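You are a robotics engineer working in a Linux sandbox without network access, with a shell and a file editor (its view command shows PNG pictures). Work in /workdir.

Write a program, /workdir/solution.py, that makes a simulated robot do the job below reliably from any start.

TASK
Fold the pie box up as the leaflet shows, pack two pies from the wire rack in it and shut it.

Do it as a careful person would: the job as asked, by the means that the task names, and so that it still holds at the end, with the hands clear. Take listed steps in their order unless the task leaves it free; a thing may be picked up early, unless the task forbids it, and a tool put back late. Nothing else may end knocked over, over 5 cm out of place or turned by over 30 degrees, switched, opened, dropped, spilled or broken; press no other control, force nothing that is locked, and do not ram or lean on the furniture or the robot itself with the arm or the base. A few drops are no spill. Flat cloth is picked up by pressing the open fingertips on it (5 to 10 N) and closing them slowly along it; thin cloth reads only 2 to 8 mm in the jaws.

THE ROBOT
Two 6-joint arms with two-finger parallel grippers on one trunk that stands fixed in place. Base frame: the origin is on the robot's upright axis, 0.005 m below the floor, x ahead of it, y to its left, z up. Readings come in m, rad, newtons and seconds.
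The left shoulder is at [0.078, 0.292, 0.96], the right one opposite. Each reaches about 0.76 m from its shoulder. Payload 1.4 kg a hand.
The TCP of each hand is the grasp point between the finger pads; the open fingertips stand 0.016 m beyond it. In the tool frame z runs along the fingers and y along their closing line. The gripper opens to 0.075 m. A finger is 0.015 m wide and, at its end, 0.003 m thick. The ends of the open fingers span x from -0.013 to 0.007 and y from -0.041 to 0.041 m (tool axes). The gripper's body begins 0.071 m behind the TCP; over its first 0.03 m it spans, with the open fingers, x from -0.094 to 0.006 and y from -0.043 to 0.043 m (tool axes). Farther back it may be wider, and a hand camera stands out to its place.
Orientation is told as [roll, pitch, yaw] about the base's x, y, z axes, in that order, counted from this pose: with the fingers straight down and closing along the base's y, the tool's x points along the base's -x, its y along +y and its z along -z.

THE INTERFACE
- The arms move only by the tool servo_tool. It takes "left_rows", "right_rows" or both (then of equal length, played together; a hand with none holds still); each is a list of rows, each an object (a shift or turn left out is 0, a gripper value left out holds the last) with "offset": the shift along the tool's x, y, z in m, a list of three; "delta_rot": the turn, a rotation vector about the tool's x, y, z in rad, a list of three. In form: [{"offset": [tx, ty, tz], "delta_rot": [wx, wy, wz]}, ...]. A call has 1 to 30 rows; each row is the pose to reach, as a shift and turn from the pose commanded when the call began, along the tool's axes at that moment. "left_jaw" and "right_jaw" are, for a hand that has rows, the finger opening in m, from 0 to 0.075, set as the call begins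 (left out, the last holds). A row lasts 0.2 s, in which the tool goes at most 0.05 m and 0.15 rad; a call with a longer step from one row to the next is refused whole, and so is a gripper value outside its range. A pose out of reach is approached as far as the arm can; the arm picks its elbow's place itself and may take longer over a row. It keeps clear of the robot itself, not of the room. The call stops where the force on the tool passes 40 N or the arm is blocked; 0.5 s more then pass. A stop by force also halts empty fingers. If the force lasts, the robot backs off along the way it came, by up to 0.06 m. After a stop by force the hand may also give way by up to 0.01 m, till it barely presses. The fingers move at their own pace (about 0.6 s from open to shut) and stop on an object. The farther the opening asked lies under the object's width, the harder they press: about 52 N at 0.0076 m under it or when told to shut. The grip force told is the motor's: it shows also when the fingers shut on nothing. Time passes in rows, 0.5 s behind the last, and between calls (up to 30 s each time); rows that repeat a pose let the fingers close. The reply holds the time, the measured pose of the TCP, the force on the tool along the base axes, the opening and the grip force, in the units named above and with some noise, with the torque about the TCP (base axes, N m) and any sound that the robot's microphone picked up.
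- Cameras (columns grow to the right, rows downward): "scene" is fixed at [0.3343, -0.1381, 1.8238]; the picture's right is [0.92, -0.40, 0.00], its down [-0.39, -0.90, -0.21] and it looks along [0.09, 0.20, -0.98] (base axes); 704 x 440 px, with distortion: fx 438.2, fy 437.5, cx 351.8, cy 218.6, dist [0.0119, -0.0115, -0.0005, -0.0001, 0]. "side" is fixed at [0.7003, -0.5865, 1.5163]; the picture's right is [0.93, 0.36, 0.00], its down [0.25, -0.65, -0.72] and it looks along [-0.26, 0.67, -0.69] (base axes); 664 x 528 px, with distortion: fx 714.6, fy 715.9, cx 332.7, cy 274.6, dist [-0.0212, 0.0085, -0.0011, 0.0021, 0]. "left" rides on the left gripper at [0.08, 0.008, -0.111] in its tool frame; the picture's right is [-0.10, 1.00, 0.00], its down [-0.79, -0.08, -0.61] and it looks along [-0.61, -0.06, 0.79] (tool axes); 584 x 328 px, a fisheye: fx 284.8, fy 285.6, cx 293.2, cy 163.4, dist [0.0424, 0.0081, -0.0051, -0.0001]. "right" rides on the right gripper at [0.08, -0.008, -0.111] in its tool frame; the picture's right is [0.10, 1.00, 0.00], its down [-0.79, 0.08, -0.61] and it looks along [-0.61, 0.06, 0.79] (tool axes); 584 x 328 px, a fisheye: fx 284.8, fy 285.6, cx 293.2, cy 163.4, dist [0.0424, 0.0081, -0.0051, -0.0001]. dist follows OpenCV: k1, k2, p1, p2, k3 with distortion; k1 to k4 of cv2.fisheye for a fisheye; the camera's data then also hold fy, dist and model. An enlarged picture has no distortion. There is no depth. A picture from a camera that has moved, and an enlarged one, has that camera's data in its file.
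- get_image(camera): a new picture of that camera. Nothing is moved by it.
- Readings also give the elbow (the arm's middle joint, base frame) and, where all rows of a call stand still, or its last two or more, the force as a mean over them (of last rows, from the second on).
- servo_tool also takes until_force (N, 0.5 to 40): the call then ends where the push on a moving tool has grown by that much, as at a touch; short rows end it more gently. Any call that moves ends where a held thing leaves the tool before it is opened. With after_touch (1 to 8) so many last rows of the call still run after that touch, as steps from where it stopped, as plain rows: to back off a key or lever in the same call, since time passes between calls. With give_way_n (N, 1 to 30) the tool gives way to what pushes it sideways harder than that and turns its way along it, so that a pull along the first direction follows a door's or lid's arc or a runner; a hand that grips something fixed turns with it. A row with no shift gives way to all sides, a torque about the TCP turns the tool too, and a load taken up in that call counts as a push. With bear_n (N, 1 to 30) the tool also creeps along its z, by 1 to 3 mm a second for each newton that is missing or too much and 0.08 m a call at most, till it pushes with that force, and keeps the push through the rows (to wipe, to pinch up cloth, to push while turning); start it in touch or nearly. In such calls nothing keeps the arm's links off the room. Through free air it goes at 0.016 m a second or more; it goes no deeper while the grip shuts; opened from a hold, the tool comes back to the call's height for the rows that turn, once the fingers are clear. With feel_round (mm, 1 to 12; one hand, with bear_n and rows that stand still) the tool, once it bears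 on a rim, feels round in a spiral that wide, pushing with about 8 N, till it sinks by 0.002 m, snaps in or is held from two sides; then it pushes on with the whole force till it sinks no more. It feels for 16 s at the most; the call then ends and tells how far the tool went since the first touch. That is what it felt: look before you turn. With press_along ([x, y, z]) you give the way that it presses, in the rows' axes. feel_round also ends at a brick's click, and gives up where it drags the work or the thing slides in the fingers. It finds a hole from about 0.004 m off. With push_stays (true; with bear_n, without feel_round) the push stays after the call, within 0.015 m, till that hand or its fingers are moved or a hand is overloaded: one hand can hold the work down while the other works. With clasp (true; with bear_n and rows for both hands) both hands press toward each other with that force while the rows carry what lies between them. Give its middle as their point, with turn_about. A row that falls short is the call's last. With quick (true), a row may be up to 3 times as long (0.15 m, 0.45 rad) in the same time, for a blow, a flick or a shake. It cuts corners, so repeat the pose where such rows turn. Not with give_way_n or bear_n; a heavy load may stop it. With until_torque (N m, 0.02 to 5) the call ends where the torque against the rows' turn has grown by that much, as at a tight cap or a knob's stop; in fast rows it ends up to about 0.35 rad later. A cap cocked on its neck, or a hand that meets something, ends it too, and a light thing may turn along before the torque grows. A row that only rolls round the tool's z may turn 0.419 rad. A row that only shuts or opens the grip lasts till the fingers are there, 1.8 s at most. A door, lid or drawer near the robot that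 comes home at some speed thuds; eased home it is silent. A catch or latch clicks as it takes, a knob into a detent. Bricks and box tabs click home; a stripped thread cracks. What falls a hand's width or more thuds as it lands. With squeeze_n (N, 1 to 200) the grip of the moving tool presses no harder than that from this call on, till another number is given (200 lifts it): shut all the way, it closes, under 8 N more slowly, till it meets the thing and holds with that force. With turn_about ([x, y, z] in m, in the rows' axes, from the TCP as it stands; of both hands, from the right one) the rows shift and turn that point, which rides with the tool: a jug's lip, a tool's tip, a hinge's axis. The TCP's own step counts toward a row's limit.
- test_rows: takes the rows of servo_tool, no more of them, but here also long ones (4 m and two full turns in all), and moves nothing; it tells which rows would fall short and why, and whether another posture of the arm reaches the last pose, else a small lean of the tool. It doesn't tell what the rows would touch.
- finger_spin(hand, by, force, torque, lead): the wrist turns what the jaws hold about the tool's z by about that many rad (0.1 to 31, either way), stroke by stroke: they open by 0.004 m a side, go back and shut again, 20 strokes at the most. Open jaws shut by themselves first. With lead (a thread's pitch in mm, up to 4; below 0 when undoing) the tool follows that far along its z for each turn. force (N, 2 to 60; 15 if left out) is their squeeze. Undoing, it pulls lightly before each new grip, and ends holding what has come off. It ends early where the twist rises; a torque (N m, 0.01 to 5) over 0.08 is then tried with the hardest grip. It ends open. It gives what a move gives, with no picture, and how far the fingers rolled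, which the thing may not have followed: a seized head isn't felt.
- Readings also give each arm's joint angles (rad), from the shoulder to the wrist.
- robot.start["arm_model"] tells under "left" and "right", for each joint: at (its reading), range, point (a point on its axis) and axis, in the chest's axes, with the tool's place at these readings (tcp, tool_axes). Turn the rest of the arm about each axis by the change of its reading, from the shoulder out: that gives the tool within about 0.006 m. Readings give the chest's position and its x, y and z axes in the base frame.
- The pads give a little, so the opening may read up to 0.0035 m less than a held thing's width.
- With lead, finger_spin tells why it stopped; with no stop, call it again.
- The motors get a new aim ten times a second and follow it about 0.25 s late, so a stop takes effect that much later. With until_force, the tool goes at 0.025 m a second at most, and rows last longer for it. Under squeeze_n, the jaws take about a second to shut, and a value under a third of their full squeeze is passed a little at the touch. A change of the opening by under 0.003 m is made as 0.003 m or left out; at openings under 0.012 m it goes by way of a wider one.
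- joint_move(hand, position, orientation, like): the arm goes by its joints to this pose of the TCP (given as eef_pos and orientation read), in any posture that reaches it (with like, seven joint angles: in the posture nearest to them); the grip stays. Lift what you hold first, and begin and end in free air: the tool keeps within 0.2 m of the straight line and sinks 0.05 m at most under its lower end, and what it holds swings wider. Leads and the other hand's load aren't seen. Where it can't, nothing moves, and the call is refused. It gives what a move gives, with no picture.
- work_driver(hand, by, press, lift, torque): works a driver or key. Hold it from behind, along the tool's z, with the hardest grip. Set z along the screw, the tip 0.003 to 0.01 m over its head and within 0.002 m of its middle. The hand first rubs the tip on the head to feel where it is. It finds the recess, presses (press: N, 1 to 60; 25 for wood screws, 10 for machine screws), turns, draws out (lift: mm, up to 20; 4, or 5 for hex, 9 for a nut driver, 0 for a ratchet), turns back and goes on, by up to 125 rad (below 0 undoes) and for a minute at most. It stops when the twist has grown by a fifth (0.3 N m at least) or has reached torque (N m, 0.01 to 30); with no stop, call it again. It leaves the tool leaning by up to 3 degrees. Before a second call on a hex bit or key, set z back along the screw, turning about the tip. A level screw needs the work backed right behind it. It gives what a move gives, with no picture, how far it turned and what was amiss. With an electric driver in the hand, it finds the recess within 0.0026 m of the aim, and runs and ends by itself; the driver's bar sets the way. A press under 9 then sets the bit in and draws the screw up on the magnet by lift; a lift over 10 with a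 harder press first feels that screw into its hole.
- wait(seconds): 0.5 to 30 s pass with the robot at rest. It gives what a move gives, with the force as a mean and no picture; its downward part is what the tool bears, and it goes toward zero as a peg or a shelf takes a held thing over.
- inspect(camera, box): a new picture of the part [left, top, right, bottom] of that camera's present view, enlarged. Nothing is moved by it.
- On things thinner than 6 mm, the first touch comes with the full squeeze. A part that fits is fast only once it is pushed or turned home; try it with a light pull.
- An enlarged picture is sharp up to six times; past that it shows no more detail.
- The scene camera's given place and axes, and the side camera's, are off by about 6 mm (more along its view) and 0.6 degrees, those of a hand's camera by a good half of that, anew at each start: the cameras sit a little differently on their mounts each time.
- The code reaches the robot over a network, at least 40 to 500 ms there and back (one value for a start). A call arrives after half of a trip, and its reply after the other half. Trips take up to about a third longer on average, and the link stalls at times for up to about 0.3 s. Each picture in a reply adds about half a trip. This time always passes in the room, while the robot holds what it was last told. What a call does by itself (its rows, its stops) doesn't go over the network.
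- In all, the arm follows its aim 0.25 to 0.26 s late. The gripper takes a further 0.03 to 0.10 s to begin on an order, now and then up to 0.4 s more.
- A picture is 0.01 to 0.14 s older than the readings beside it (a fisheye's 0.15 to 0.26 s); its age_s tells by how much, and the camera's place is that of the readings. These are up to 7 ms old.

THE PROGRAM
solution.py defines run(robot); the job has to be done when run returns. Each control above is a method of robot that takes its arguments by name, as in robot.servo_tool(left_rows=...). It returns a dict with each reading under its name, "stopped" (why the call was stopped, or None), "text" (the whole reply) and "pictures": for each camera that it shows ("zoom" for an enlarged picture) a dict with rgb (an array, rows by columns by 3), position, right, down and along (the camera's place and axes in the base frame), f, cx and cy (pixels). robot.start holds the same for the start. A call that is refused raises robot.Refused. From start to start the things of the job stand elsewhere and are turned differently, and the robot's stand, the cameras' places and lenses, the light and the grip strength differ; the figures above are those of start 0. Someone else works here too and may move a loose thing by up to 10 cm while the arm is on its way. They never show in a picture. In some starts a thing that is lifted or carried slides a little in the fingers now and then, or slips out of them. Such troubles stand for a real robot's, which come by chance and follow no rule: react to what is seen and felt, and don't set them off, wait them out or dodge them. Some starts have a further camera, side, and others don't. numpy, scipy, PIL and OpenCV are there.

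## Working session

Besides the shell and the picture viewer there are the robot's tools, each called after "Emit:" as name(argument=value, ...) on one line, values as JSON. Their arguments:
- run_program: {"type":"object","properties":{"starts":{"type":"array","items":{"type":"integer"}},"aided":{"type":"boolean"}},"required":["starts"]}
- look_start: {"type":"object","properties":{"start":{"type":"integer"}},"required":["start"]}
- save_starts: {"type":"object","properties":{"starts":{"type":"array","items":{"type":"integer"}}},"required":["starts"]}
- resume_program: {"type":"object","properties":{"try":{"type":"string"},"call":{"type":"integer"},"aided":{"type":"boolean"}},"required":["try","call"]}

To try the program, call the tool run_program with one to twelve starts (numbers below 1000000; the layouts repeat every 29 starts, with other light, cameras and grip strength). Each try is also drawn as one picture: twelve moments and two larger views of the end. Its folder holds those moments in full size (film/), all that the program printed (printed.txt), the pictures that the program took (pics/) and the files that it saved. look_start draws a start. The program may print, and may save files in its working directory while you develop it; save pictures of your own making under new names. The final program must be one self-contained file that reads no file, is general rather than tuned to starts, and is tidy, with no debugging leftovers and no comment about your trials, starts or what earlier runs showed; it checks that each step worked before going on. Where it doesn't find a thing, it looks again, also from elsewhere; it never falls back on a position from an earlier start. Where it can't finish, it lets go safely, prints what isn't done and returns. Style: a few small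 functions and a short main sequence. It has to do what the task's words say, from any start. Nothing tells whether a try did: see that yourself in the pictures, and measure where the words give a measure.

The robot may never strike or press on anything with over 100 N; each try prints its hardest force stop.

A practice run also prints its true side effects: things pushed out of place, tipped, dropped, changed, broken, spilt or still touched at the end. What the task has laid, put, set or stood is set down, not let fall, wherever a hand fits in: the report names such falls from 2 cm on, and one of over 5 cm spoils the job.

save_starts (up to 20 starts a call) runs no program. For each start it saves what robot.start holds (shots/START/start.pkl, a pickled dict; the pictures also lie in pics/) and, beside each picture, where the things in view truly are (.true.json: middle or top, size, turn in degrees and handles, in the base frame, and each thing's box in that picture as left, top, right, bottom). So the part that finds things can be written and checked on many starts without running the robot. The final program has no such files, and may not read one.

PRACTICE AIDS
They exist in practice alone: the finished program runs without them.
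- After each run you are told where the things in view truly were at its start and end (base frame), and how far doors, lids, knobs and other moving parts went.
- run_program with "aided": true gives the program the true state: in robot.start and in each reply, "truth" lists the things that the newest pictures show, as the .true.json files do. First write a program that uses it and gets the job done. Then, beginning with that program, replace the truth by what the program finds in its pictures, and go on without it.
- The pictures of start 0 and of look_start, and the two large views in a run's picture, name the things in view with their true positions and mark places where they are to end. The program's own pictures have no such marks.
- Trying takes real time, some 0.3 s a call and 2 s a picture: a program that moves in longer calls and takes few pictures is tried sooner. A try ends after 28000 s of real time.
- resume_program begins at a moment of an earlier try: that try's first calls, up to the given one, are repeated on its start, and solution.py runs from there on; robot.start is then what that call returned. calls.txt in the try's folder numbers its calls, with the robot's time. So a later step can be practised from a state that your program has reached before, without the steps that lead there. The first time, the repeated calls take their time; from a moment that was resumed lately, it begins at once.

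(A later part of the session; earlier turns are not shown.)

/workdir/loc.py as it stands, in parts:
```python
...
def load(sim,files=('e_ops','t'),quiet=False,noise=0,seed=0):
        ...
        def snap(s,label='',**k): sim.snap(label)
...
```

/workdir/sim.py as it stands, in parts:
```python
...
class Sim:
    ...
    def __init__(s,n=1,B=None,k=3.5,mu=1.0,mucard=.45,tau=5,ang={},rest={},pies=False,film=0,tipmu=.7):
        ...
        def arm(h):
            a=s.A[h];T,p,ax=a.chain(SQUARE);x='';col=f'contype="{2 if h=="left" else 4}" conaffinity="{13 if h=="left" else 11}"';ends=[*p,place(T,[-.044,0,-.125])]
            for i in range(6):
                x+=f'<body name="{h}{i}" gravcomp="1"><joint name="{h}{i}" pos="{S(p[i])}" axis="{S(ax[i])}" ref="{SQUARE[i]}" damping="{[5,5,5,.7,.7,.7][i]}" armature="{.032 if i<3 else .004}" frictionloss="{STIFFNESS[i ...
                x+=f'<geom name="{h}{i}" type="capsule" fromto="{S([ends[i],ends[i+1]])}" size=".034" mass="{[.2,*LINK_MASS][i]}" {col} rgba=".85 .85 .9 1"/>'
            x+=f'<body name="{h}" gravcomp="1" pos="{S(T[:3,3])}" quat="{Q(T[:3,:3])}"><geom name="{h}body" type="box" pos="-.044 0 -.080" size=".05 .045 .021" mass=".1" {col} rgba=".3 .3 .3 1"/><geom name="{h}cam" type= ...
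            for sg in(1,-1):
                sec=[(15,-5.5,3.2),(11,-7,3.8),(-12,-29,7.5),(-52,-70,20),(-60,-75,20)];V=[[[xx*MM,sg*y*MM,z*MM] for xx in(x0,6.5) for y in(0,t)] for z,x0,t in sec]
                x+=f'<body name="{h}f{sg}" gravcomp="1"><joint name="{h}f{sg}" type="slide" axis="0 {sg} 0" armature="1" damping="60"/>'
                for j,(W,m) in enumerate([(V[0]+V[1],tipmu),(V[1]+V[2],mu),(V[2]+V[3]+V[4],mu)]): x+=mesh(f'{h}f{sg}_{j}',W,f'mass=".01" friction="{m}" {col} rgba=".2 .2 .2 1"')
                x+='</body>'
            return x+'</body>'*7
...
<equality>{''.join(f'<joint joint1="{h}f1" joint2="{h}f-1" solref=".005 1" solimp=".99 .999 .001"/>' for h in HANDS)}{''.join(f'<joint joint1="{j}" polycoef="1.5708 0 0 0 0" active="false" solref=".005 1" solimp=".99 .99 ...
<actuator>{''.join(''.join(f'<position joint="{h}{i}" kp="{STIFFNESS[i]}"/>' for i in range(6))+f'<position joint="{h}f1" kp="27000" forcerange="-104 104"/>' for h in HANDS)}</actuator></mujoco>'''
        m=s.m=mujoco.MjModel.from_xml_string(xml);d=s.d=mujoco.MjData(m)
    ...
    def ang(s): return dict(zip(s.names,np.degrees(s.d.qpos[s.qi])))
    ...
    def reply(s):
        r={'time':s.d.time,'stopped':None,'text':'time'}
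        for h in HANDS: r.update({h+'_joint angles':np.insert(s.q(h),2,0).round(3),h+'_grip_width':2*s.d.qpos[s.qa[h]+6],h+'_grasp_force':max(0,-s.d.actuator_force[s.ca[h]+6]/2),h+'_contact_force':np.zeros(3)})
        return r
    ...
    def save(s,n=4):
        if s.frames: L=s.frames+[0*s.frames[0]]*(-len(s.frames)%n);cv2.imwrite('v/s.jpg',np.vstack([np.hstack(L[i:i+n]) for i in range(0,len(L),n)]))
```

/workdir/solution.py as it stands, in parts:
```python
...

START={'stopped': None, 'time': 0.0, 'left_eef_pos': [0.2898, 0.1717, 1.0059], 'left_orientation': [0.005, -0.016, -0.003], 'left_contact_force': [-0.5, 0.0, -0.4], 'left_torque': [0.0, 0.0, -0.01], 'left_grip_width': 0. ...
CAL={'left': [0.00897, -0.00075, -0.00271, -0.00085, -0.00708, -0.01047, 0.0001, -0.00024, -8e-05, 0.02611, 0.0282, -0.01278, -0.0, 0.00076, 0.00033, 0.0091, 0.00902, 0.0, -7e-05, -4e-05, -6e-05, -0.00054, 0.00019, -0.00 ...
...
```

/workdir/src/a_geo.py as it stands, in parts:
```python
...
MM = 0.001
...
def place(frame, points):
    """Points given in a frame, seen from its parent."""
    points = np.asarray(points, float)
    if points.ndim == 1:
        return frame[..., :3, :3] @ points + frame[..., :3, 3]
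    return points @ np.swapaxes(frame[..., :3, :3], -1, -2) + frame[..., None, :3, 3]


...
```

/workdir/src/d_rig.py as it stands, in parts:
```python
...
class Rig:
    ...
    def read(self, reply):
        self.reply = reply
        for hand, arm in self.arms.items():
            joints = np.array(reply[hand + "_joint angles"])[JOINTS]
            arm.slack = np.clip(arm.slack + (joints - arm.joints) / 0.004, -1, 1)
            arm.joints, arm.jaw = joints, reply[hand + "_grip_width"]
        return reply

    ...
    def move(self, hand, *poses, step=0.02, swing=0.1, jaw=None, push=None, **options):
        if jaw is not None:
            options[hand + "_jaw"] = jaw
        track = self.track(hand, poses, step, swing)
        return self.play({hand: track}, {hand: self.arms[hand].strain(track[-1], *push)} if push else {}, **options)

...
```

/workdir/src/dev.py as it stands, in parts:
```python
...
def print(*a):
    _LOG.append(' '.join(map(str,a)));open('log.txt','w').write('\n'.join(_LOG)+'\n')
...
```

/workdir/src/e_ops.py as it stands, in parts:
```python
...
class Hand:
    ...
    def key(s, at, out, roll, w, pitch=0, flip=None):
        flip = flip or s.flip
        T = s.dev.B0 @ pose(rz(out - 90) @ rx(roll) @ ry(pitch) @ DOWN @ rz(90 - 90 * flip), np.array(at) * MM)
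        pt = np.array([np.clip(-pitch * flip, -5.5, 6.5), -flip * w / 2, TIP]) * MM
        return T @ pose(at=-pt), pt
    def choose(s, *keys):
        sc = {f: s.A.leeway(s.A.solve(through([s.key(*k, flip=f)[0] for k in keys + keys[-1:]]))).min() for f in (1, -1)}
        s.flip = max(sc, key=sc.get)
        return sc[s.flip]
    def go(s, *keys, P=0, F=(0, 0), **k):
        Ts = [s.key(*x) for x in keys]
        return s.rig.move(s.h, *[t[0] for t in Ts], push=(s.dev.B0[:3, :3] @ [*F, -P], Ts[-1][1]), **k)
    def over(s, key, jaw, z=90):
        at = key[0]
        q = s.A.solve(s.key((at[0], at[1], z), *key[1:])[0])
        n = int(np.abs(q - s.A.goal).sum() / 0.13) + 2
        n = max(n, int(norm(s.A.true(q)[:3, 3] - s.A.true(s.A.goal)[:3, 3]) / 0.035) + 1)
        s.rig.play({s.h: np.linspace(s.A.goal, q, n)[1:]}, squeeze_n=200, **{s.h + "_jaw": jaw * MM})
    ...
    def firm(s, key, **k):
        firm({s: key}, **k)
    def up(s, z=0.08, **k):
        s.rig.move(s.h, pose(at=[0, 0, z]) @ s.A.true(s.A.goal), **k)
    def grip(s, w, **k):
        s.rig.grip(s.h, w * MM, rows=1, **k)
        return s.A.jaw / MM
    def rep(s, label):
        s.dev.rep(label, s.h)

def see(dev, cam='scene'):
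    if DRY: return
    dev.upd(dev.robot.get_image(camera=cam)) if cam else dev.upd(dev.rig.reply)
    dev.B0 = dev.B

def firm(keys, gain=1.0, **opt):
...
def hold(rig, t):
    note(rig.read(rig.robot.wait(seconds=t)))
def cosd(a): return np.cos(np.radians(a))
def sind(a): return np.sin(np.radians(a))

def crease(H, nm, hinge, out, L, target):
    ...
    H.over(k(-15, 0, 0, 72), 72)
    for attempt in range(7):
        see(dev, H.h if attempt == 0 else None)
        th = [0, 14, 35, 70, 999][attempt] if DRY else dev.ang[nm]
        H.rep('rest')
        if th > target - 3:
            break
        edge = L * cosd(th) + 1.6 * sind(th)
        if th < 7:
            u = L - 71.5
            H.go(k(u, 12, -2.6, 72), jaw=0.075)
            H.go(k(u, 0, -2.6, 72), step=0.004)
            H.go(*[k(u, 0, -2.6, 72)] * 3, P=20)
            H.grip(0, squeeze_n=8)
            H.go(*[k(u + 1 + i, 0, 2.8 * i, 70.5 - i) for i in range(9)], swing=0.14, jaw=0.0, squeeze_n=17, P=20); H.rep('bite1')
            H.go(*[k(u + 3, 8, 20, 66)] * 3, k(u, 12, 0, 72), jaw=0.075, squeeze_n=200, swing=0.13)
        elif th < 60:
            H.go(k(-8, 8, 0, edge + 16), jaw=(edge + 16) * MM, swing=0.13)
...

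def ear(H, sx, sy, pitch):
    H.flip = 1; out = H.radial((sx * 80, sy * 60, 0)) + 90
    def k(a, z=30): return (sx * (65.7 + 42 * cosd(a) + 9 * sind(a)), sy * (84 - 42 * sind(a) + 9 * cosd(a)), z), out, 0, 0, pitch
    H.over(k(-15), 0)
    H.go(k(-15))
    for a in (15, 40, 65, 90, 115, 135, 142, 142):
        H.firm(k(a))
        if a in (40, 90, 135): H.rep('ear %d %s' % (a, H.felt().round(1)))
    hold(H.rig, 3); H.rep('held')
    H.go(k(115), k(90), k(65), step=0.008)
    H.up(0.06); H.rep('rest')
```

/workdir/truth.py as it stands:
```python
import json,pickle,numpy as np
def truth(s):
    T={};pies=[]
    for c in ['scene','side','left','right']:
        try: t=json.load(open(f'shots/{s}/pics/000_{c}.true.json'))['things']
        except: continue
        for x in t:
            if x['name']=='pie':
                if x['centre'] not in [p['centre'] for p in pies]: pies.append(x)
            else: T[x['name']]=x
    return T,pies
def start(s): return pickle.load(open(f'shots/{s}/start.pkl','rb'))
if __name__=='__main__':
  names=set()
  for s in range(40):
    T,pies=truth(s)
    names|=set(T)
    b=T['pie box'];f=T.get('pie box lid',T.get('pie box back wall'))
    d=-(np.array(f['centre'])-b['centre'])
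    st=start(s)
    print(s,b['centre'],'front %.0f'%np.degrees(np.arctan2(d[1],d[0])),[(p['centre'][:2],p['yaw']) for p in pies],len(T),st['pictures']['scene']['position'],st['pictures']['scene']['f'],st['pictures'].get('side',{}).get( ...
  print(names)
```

```bash
cd /workdir && cat > x.py <<'E'
from loc import *
sim=Sim(1,rest=dict(RS=10));G,rig,dev,H,R=load(sim)
def k(u, z, roll, w): return (0,81.5+u, z), 90, roll, w
H.choose(k(-3,0,45,50));H.over(k(-4, 0, 0, 58), 58,z=20)
H.go(k(-4, 0, 0, 58), step=0.004);H.go(*[k(-4, 0, 0, 58)] * 3, P=8)
w=H.grip(0, squeeze_n=12)
tk=sim.tick
def tick():
    tk()
    if round(sim.d.time*40)%5==0 and sim.d.time<t0+2:
        o='%.0f w%.1f'%(sim.ang()['RS'],sim.reply()['left_grip_width']*1e3);f=np.zeros(6)
        for i,c in enumerate(sim.d.contact):
            n=sim.m.geom(c.geom1).name,sim.m.geom(c.geom2).name
            if 'left' in n[1]: mujoco.mj_contactForce(sim.m,sim.d,i,f);o+=' %s%s p%s n%s f%s'%(n[0],n[1][5:],(place(inv(sim.B0),c.pos)*1e3).round(1)[1:],(sim.B0[:3,:3].T@c.frame[:3]).round(1)[1:],f[:3].round(0))
        print(o)
sim.tick=tick;t0=sim.d.time
H.go(k(-2, 0, 48, w), P=7, swing=0.08)
E
python3 x.py | sed 's/  */ /g' | cut -c1-250
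```

```text
10 w49.6 RS1_1 p[131.4 7.2] n[ 1. -0.] f[12. -0. 1.] RS-1_0 p[81.7 1.7] n[-0.2 1. ] f[13. -4. 8.]
10 w49.6 RS1_1 p[131.4 7.2] n[ 1. -0.] f[11. -1. 1.] RS-1_0 p[81.7 1.7] n[-0.2 1. ] f[13. -4. 8.]
10 w49.6 RS1_1 p[131.4 7.2] n[ 1. -0.] f[11. -1. 1.] RS-1_0 p[81.7 1.7] n[-0.2 1. ] f[13. -4. 8.]
10 w49.6 RS1_1 p[131.3 7.6] n[1. 0.] f[11. -0. 1.] RS-1_0 p[81.7 1.7] n[-0.2 1. ] f[13. -4. 8.]
13 w49.2 RS1_1 p[130.9 10.1] n[1. 0.1] f[9. 0. 0.] RS-1_0 p[82. 1.8] n[-0.2 1. ] f[ 9. -3. 6.]
17 w49.1 base-1_0 p[78.9 1.6] n[0. 1.] f[ 4. -2. 2.] RS1_1 p[130.2 12.9] n[1. 0.1] f[ 8. 2. -0.] RS-1_0 p[82. 1.9] n[-0.3 1. ] f[ 3. -1. 2.] RS-1_0 p[82. 2.] n[-0.3 1. ] f[ 3. -1. 2.]
19 w48.7 base-1_0 p[79.1 1.6] n[0. 1.] f[ 5. -1. -0.] RS1_1 p[129.5 15.3] n[1. 0.2] f[ 6. 1. -1.] RS-1_0 p[82.2 2.1] n[-0.3 0.9] f[ 6. -1. 4.]
22 w48.6 base-1_0 p[79.1 1.6] n[0. 1.] f[ 9. -3. 5.] RS1_1 p[128.6 17.7] n[1. 0.2] f[ 6. 1. -1.]
25 w48.5 base-1_0 p[79.1 1.6] n[0. 1.] f[10. -3. 4.] RS1_1 p[127.7 20. ] n[1. 0.3] f[ 5. 1. -2.]
28 w48.4 base-1_0 p[79.1 1.6] n[0. 1.] f[10. -3. 4.] RS1_1 p[126.7 22.3] n[1. 0.3] f[ 5. 2. -2.]
31 w48.3 base-1_0 p[79.1 1.6] n[0. 1.] f[11. -3. 4.] RS1_1 p[125.5 24.5] n[0.9 0.3] f[ 4. 2. -3.]
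33 w48.2 base-1_0 p[79.1 1.6] n[0. 1.] f[ 6. -2. 3.] base-1_0 p[79.1 1.6] n[0. 1.] f[ 6. -1. 1.] RS1_1 p[124.3 26.6] n[0.9 0.4] f[ 4. 2. -3.]
14 w47.6 base-1_0 p[79. 1.5] n[0. 1.] f[21. -3. 2.]
12 w47.6 base-1_0 p[78.9 1.6] n[0. 1.] f[ 5. 1. -1.] base-1_0 p[79. 1.6] n[0. 1.] f[ 5. -1. 2.]
12 w47.6 base-1_0 p[78.9 1.6] n[0. 1.] f[ 5. 0. -1.] base-1_0 p[79. 1.6] n[0. 1.] f[ 5. -1. 2.]
12 w47.6 base-1_0 p[78.9 1.6] n[0. 1.] f[ 5. 0. -0.] base-1_0 p[79. 1.6] n[0. 1.] f[ 5. -0. 1.]
```

```bash
cd /workdir && python3 - <<'E'
s=open('src/e_ops.py').read()
a=s.index("        if th < 7:\n            u = L");b=s.index("def ear(")
s=s[:a]+'''        u = -20 if th < 24 else -5 if th < 60 else -L - 2
        w, P = min(edge - u + 1, 72), 20 if th < 24 else 10 if th < 60 else 16
        H.go(k(u - 3, 10, -2.6, min(w + 12, 75)), jaw=min(w + 12, 75) * MM, swing=0.13)
        H.go(k(u, 0, -2.6, min(w + 4, 73)), step=0.003, jaw=min(w + 6, 75) * MM)
        H.go(*[k(u, 0, -2.6, w)] * 3, P=P)
        if th < 60:
            w = H.grip(0, squeeze_n=8 if th < 24 else 14) if not DRY else edge
            if th < 24:
                H.go(*[k(min(u + 1 + 1.5 * i, -2), 0, 3 * i, max(w - 1.5 * i, L - 2)) for i in range(16)], swing=0.14, jaw=0.0, squeeze_n=17, P=18)
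            else:
                H.go(k(-2, 0, 48, w), P=8, swing=0.08)
            hold(H.rig, 2); H.rep('bite')
            w = H.A.jaw / MM
            back = max(45 - 9 - (45 + np.degrees(np.arccos(min(w / L, 1)))) * 0.38, 0)
            H.go(k(-2, 1, back, w), P=0, swing=0.13)
            H.go(*[k(-25 + w / 3, 8, back, 60 + w / 4)] * 2, k(-30 + w / 2, 12, 0, 75), jaw=0.075, squeeze_n=200, swing=0.13)
        else:
            end = 1.58 * target + 14
            H.go(k(u, 0, 15, 66), k(u, 0, 33, 57), P=16, jaw=0.057, swing=0.07)
            last = -u * sind(end) / sind(end - 33) - 3
            for w in np.linspace(57, last, 5)[1:]:
                H.go(k(u, 0, 33, w), P=16, jaw=w * MM)
            hold(H.rig, 4); H.rep('squash %d w%d' % (end, w))
            for w in np.linspace(last, 75, 5)[1:]:
                H.go(k(u, 0, 33, w), P=14, jaw=w * MM)
            H.go(k(u + 4, 10, 0, 75))
    H.up()

'''+s[b:]
open('src/e_ops.py','w').write(s)
E
cat > x.py <<'E'
from loc import *
t=time.time();sim=Sim(1);G,rig,dev,L,R=load(sim)
G['crease'](L,'RS',(0,81.5),90,50.8,81);G['crease'](L,'RW',(-198,77),90,42.8,92);sim.snap();sim.save();print(time.time()-t)
E
python3 x.py | cut -c1-150 | head -40
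```

```text
crease RS 0.5026230871924803
rest t5 box[0 0 0] 0/0 | |err[0 1 0] w72 |
bite t16 box[0 1 0] -0/0 |RS5 |err[2 -10 10] w66 |base:lf-1 32
rest t19 box[0 4 0] 0/0 | |err[-1 2 1] w75 |
bite t30 box[2 -1 0] -1/0 | |err[7 -20 -13] w-7 |base:lf1 19
rest t33 box[2 0 0] -1/0 | |err[2 1 2] w75 |
bite t44 box[3 -4 0] -2/0 | |err[6 -20 -13] w-7 |base:lf1 20
rest t47 box[3 -4 0] -2/0 | |err[2 1 2] w75 |
bite t58 box[5 -8 0] -3/0 | |err[5 -20 -13] w-7 |base:lf1 20
rest t61 box[4 -8 0] -3/0 | |err[2 1 2] w75 |
bite t72 box[6 -11 0] -4/0 | |err[5 -21 -13] w-7 |base:lf1 19
rest t75 box[6 -11 0] -4/0 | |err[2 1 2] w75 |
bite t85 box[7 -15 0] -5/0 | |err[5 -21 -13] w-7 |base:lf1 19
rest t89 box[7 -14 0] -5/0 | |err[2 1 2] w75 |
bite t99 box[8 -18 0] -6/0 | |err[4 -20 -13] w-7 |base:lf1 19
crease RW 0.16217727631738166
rest t108 box[8 -18 0] -6/0 | |err[-1 1 1] w72 |
bite t119 box[7 -15 0] -6/0 |RW6 |err[-1 -8 11] w59 |LID:lf-1 44
rest t122 box[6 -10 0] -7/0 | |err[0 2 1] w75 |
bite t133 box[6 -8 0] -7/0 |RW9 |err[-1 -9 11] w58 |LID:lf-1 45
rest t136 box[5 -2 0] -7/0 | |err[0 1 1] w75 |
bite t147 box[8 -6 0] -7/0 | |err[2 -18 -10] w-7 |LID:lf1 21
rest t150 box[7 -5 0] -8/0 | |err[1 2 2] w75 |
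bite t161 box[10 -8 0] -7/0 | |err[1 -19 -10] w-7 |LID:lf1 30
rest t164 box[8 -7 0] -8/0 | |err[1 2 2] w75 |
bite t175 box[11 -10 0] -8/0 | |err[2 -17 -10] w-7 |LID:lf1 20
rest t178 box[10 -9 0] -8/0 | |err[1 2 2] w75 |
bite t188 box[13 -11 0] -8/0 | |err[1 -18 -10] w-7 |LID:lf1 20
rest t192 box[11 -10 0] -8/0 | |err[1 2 2] w75 |
bite t202 box[14 -13 0] -8/0 | |err[1 -18 -10] w-7 |LID:lf1 20
29.090909242630005
```

```bash
cd /workdir && python3 - <<'E'
s=open('src/e_ops.py').read()
a=s.index("        u = -20 if th < 24");b=s.index("            hold(H.rig, 2); H.rep('bite')")
s=s[:a]+'''        u = -20.5 if th < 7 else -5 if th < 60 else -L - 2
        w, P = min(edge - u + 1, 72), 20 if th < 7 else 11 if th < 60 else 16
        H.go(k(u - 3, 10, -2.6, min(w + 12, 75)), jaw=min(w + 12, 75) * MM, swing=0.13)
        H.go(k(u, 0, -2.6, min(w + 4, 73)), step=0.003, jaw=min(w + 6, 75) * MM)
        H.go(*[k(u, 0, -2.6, w)] * 3, P=P)
        if th < 7:
            H.grip(0, squeeze_n=8)
            H.go(*[k(u + 1 + i, 0, 2.8 * i, w - 1.5 - i) for i in range(9)], swing=0.14, jaw=0.0, squeeze_n=16, P=20); H.rep('bite1')
            H.go(*[k(u + 9, 3, 20, H.A.jaw / MM)] * 2)
            H.go(k(u + 3, 10, 15, 66), k(u, 12, 0, 72), jaw=0.075, squeeze_n=200, swing=0.13)
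        elif th < 60:
            w = H.grip(0, squeeze_n=13) if not DRY else edge
            H.go(k(-2, 0, 48, w), P=8, swing=0.08)
'''+s[b:]
open('src/e_ops.py','w').write(s)
s=open('sim.py').read().replace('kp="27000"','kp="19000"');open('sim.py','w').write(s)
E
cat > x.py <<'E'
from loc import *
sim=Sim(1,rest=dict(RS=81,LS=81));G,rig,dev,L,R=load(sim);globals().update({k:G[k] for k in('ear','see')})
a=((-30,0,0),0,35,0);print('reach',L.choose(a));L.over(((-110,0,0),0,20,0),0)
b=((40,0,0),180,35,0);print('reach',R.choose(b));R.over(b,0);R.go(b,step=.01);R.go(*[b]*3,P=20);R.rep('anchor')
for sy in(1,-1): ear(L,-1,sy,-12);dev.snap()
R.go(b,b);R.up();R.over(((130,0,0),180,20,0),0)
see(dev)
L.choose(a);L.over(a,0);L.go(a,step=.01);L.go(*[a]*3,P=20);L.rep('anchor')
for sy in(1,-1): ear(R,1,sy,-25);dev.snap()
sim.save()
E
python3 x.py | cut -c1-170 | head -40
```

```text
reach 0.6453240250648822
reach 0.29582299230879694
anchor t13 box[0 0 0] 0/0 |LS81 RS79 RF-3 |err[1 5 4] w-7 |base:rf1 18 rbody:RF 6
ear 40 [ 0.5 -1.4 -2.7] t20 box[0 0 0] 0/0 |RS86 RF-8 RB28 |err[0 9 4] w-8 |base:rf1 19 rbody:RF 5 RB:lf1 2
ear 90 [ 3.4 -3.4 -2. ] t23 box[0 0 0] 0/0 |RS91 RF-13 RB70 |err[-15 5 -1] w-7 |base:rf1 17 rbody:RF 8 RB:lf1 5
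ear 135 [13.1 -5.6 -6. ] t25 box[0 0 0] 0/0 |RB110 |err[-33 -4 0] w-6 |base:RB 5 base:rf1 19 rbody:RF 5 RB:lf1 17
held t30 box[6 0 0] -0/0 |RS86 RF4 RB73 |err[3 1 -3] w-8 |base:rf1 17 rbody:RF 8
rest t34 box[6 0 0] -0/0 |RS84 RF5 RB67 |err[1 3 4] w-8 |base:rf1 19 rbody:RF 3
ear 40 [   9.7    1.1 -147.4] t41 box[6 0 0] -0/0 | |err[-15 -55 20] w-8 |torso:lcam 135 base:rf1 19 rbody:RF 4
ear 90 [  -6.5   12.1 -174.2] t44 box[6 0 0] -0/0 | |err[-58 -86 8] w-8 |torso:lcam 158 base:rf1 19 rbody:RF 4
ear 135 [  -4.    34.4 -172.5] t46 box[6 0 0] -0/0 | |err[-97 -87 3] w-8 |torso:lcam 157 base:rf1 19 rbody:RF 4
held t52 box[6 0 0] -0/0 | |err[-101 -85 3] w-8 |torso:lcam 164 base:rf1 19 rbody:RF 4
rest t58 box[6 0 0] -0/0 | |err[2 2 3] w-8 |base:rf1 19 rbody:RF 5
anchor t71 box[5 -1 0] 0/0 |RS76 RF-0 RB65 |err[2 10 5] w-9 |base:lf-1 17 lbody:RB 9 RB:lf1 16
ear 40 [-0.5 -1.7 -2.6] t78 box[5 -1 0] 0/0 |RF34 |err[-1 15 13] w-8 |base:lf-1 18 RF:rf-1 3 lbody:RB 4 RB:lf1 14
ear 90 [-2.4 -1.3 -2.9] t80 box[5 -1 0] 0/0 |RF80 |err[11 -2 -3] w-8 |base:lf-1 18 RF:rf-1 3 lbody:RB 3 RB:lf1 12
ear 135 [-4.2 -0.4 -3. ] t83 box[5 -1 0] 0/0 |RF131 |err[4 -5 -3] w-8 |base:lf-1 19 RF:rf-1 5 lbody:RB 4 RB:lf1 12
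held t88 box[5 -1 0] 0/0 |RF139 |err[3 -5 -4] w-8 |base:lf-1 18 RF:rf-1 5 lbody:RB 3 RB:lf1 11
rest t91 box[5 -1 0] 0/0 |RF80 |err[-1 2 7] w-8 |base:lf-1 17 lbody:RB 3 RB:lf1 10
ear 40 [ 0.3  4.7 -5.6] t99 box[5 -1 0] 0/0 |LS95 LF23 RS77 |err[-1 -15 1] w-8 |base:lf-1 21 FW:LF 8 LF:rf1 7 lbody:RB 2 RB:lf1 10
ear 90 [ -6.   14.  -19.9] t102 box[5 0 3] 0/2 |FW-8 WT6 LS110 RB63 |err[28 -25 1] w-8 |base:lf-1 25 FW:LF 30 BW:LB 28 LF:rf1 25 lbody:RB 2 RB:lf1 9
ear 135 [-20.6  22.1 -35.8] t104 box[5 0 4] 0/3 |FW-10 WT8 BW2 LS114 LF24 LB-2 |err[60 -17 0] w-8 |base:LF 17 base:lf-1 27 FW:LF 44 BW:LB 31 LF:rf1 18 LF:rf-1 29 lbody:RB
held t109 box[-20 21 0] 5/0 |FW0 WT-0 BW0 LS81 LF70 LB-0 RS81 RB67 |err[-90 67 11] w-9 |base:lf-1 32 lbody:rf1 17 lbody:rf-1 2
rest t113 box[-18 20 0] 5/0 |LF41 |err[0 3 6] w-8 |base:lf-1 41
```

View /workdir/v/s.jpg

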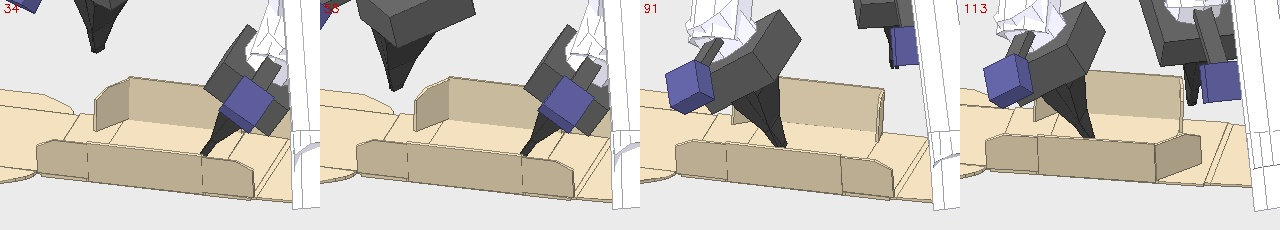

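```bash
cd /workdir && python3 - <<'E'
s=open('sim.py').read()
s=s.replace('''type="box" pos="-.044 0 -.080" size=".05 .045 .021" mass=".1" {col} rgba=".3 .3 .3 1"/>''','''type="box" pos="-.044 0 -.088" size=".05 .043 .017" mass=".1" {col} rgba=".3 .3 .3 1"/><geom name="{h}palm" type="box" pos="-.044 0 -.065" size=".03 .043 .007" mass=".01" {col} rgba=".3 .3 .3 1"/>''')
open('sim.py','w').write(s)
E
cat > src/f_front.py <<'E'
def anchor(H, a, P=20, F=(0, 0)):
    H.over(a, 0); H.go(((*a[0][:2], 10), *a[1:])); H.go(a, step=.003); H.go(*[a] * 3, P=P, F=F); H.rep('anchor')

def lift(H, hinge, out, L, end, lean=20, N=7, pitch=0):
    """friction lift by the outer fingertip"""
    d = np.array([cosd(out), sind(out)]); w = 75
    def k(a, r, z=0):
        u = r * cosd(a) - w * cosd(lean)
        return (*(hinge + u * d), r * sind(a) + z + w * sind(lean)), out, -lean, w, pitch
    def go(key, f, **o):
        T, pt = H.key(*key)
        H.rig.move(H.h, T, push=(H.dev.B0[:3, :3] @ [*(f[0] * d), f[1]], pt * [1, -1, 1]), **o)
    print('reach', H.choose(k(0, L + 10), k(end, L)))
    H.over(k(0, L + 10), 75, z=120); H.go(k(0, L + 10, 10))
    go(k(0, L + 8, -1), (0, -2), step=.003); H.rep('down')
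    go(k(0, L, -1), (-N - 1, -1.5), step=.002); H.rep('push')
    for a in np.linspace(0, end, 6)[1:]:
        T = 0.58 * np.radians(a) * 0.55 / (L * MM)
        go(k(a, L), (-N * cosd(a) - T * sind(a), T * cosd(a) - N * sind(a)), step=.006); H.rep('lift%d' % a)
    go(k(end * .5, L + 15, -8), (0, 0), step=.01); H.rep('rest')

def curl(R):
    K = [(175, 22, -45, 25), (148, 30, -45, 30), (137, 43, -45, 35), (125, 55, -45, 40), (112, 65, -45, 45), (98, 72, -45, 45), (80, 72, -45, 48), (62, 66, -45, 48), (46, 62, -40, 48), (32, 58, -32, 45), (28, 49, -22, 45), (27, 40, -12, 45), (30, 32, -5, 41), (35, 25, 0, 36), (42, 20, 0, 29), (48, 17, 0, 23), (55, 15, 0, 16), (60, 14, 0, 10)]
    keys = [((x, 0, z), 0, r, w) for x, z, r, w in K]
    print('reach', R.choose(*keys))
    R.go(((195, 0, 45), 0, -45, 25), jaw=.025)
    R.go(((195, 0, 22), 0, -45, 25))
    for i, k in enumerate(keys):
        R.firm(k) if i else R.go(k); R.rep('K%d' % i)
        if i % 2: R.dev.snap('K%d' % i)
    R.grip(5); R.rep('pinch'); R.grip(40); R.up(); R.rep('end')
E
cat > x.py <<'E'
from loc import *
sim=Sim(1,rest=dict(RS=78,LS=78,RF=75,LF=75,RB=75,LB=75));G,rig,dev,L,R=load(sim,('e_ops','f_front'));globals().update({k:G[k] for k in('anchor','see','lift','curl')})
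sim.views=[dict(az=8,el=12,at=(.07,0,.06),sc=1200,hide=('rightcam','rightstalk','right1','right2'))]
a=((-25,0,0),0,22,0,-22);L.flip=1;anchor(L,a,F=(5,0))
lift(R,(69,0),0,104.8,45)
curl(R)
sim.save()
E
python3 x.py | cut -c1-170 | head -40
```

```text
Traceback (most recent call last):
  File "/workdir/x.py", line 4, in <module>
    a=((-25,0,0),0,22,0,-22);L.flip=1;anchor(L,a,F=(5,0))
                                      ~~~~~~^^^^^^^^^^^^^
  File "<string>", line 489, in anchor
  File "<string>", line 392, in go
  File "<string>", line 296, in move
  File "<string>", line 290, in track
Trouble: out of reach [ 0.193  0.512  2.277  0.492  1.051 -2.668]
```

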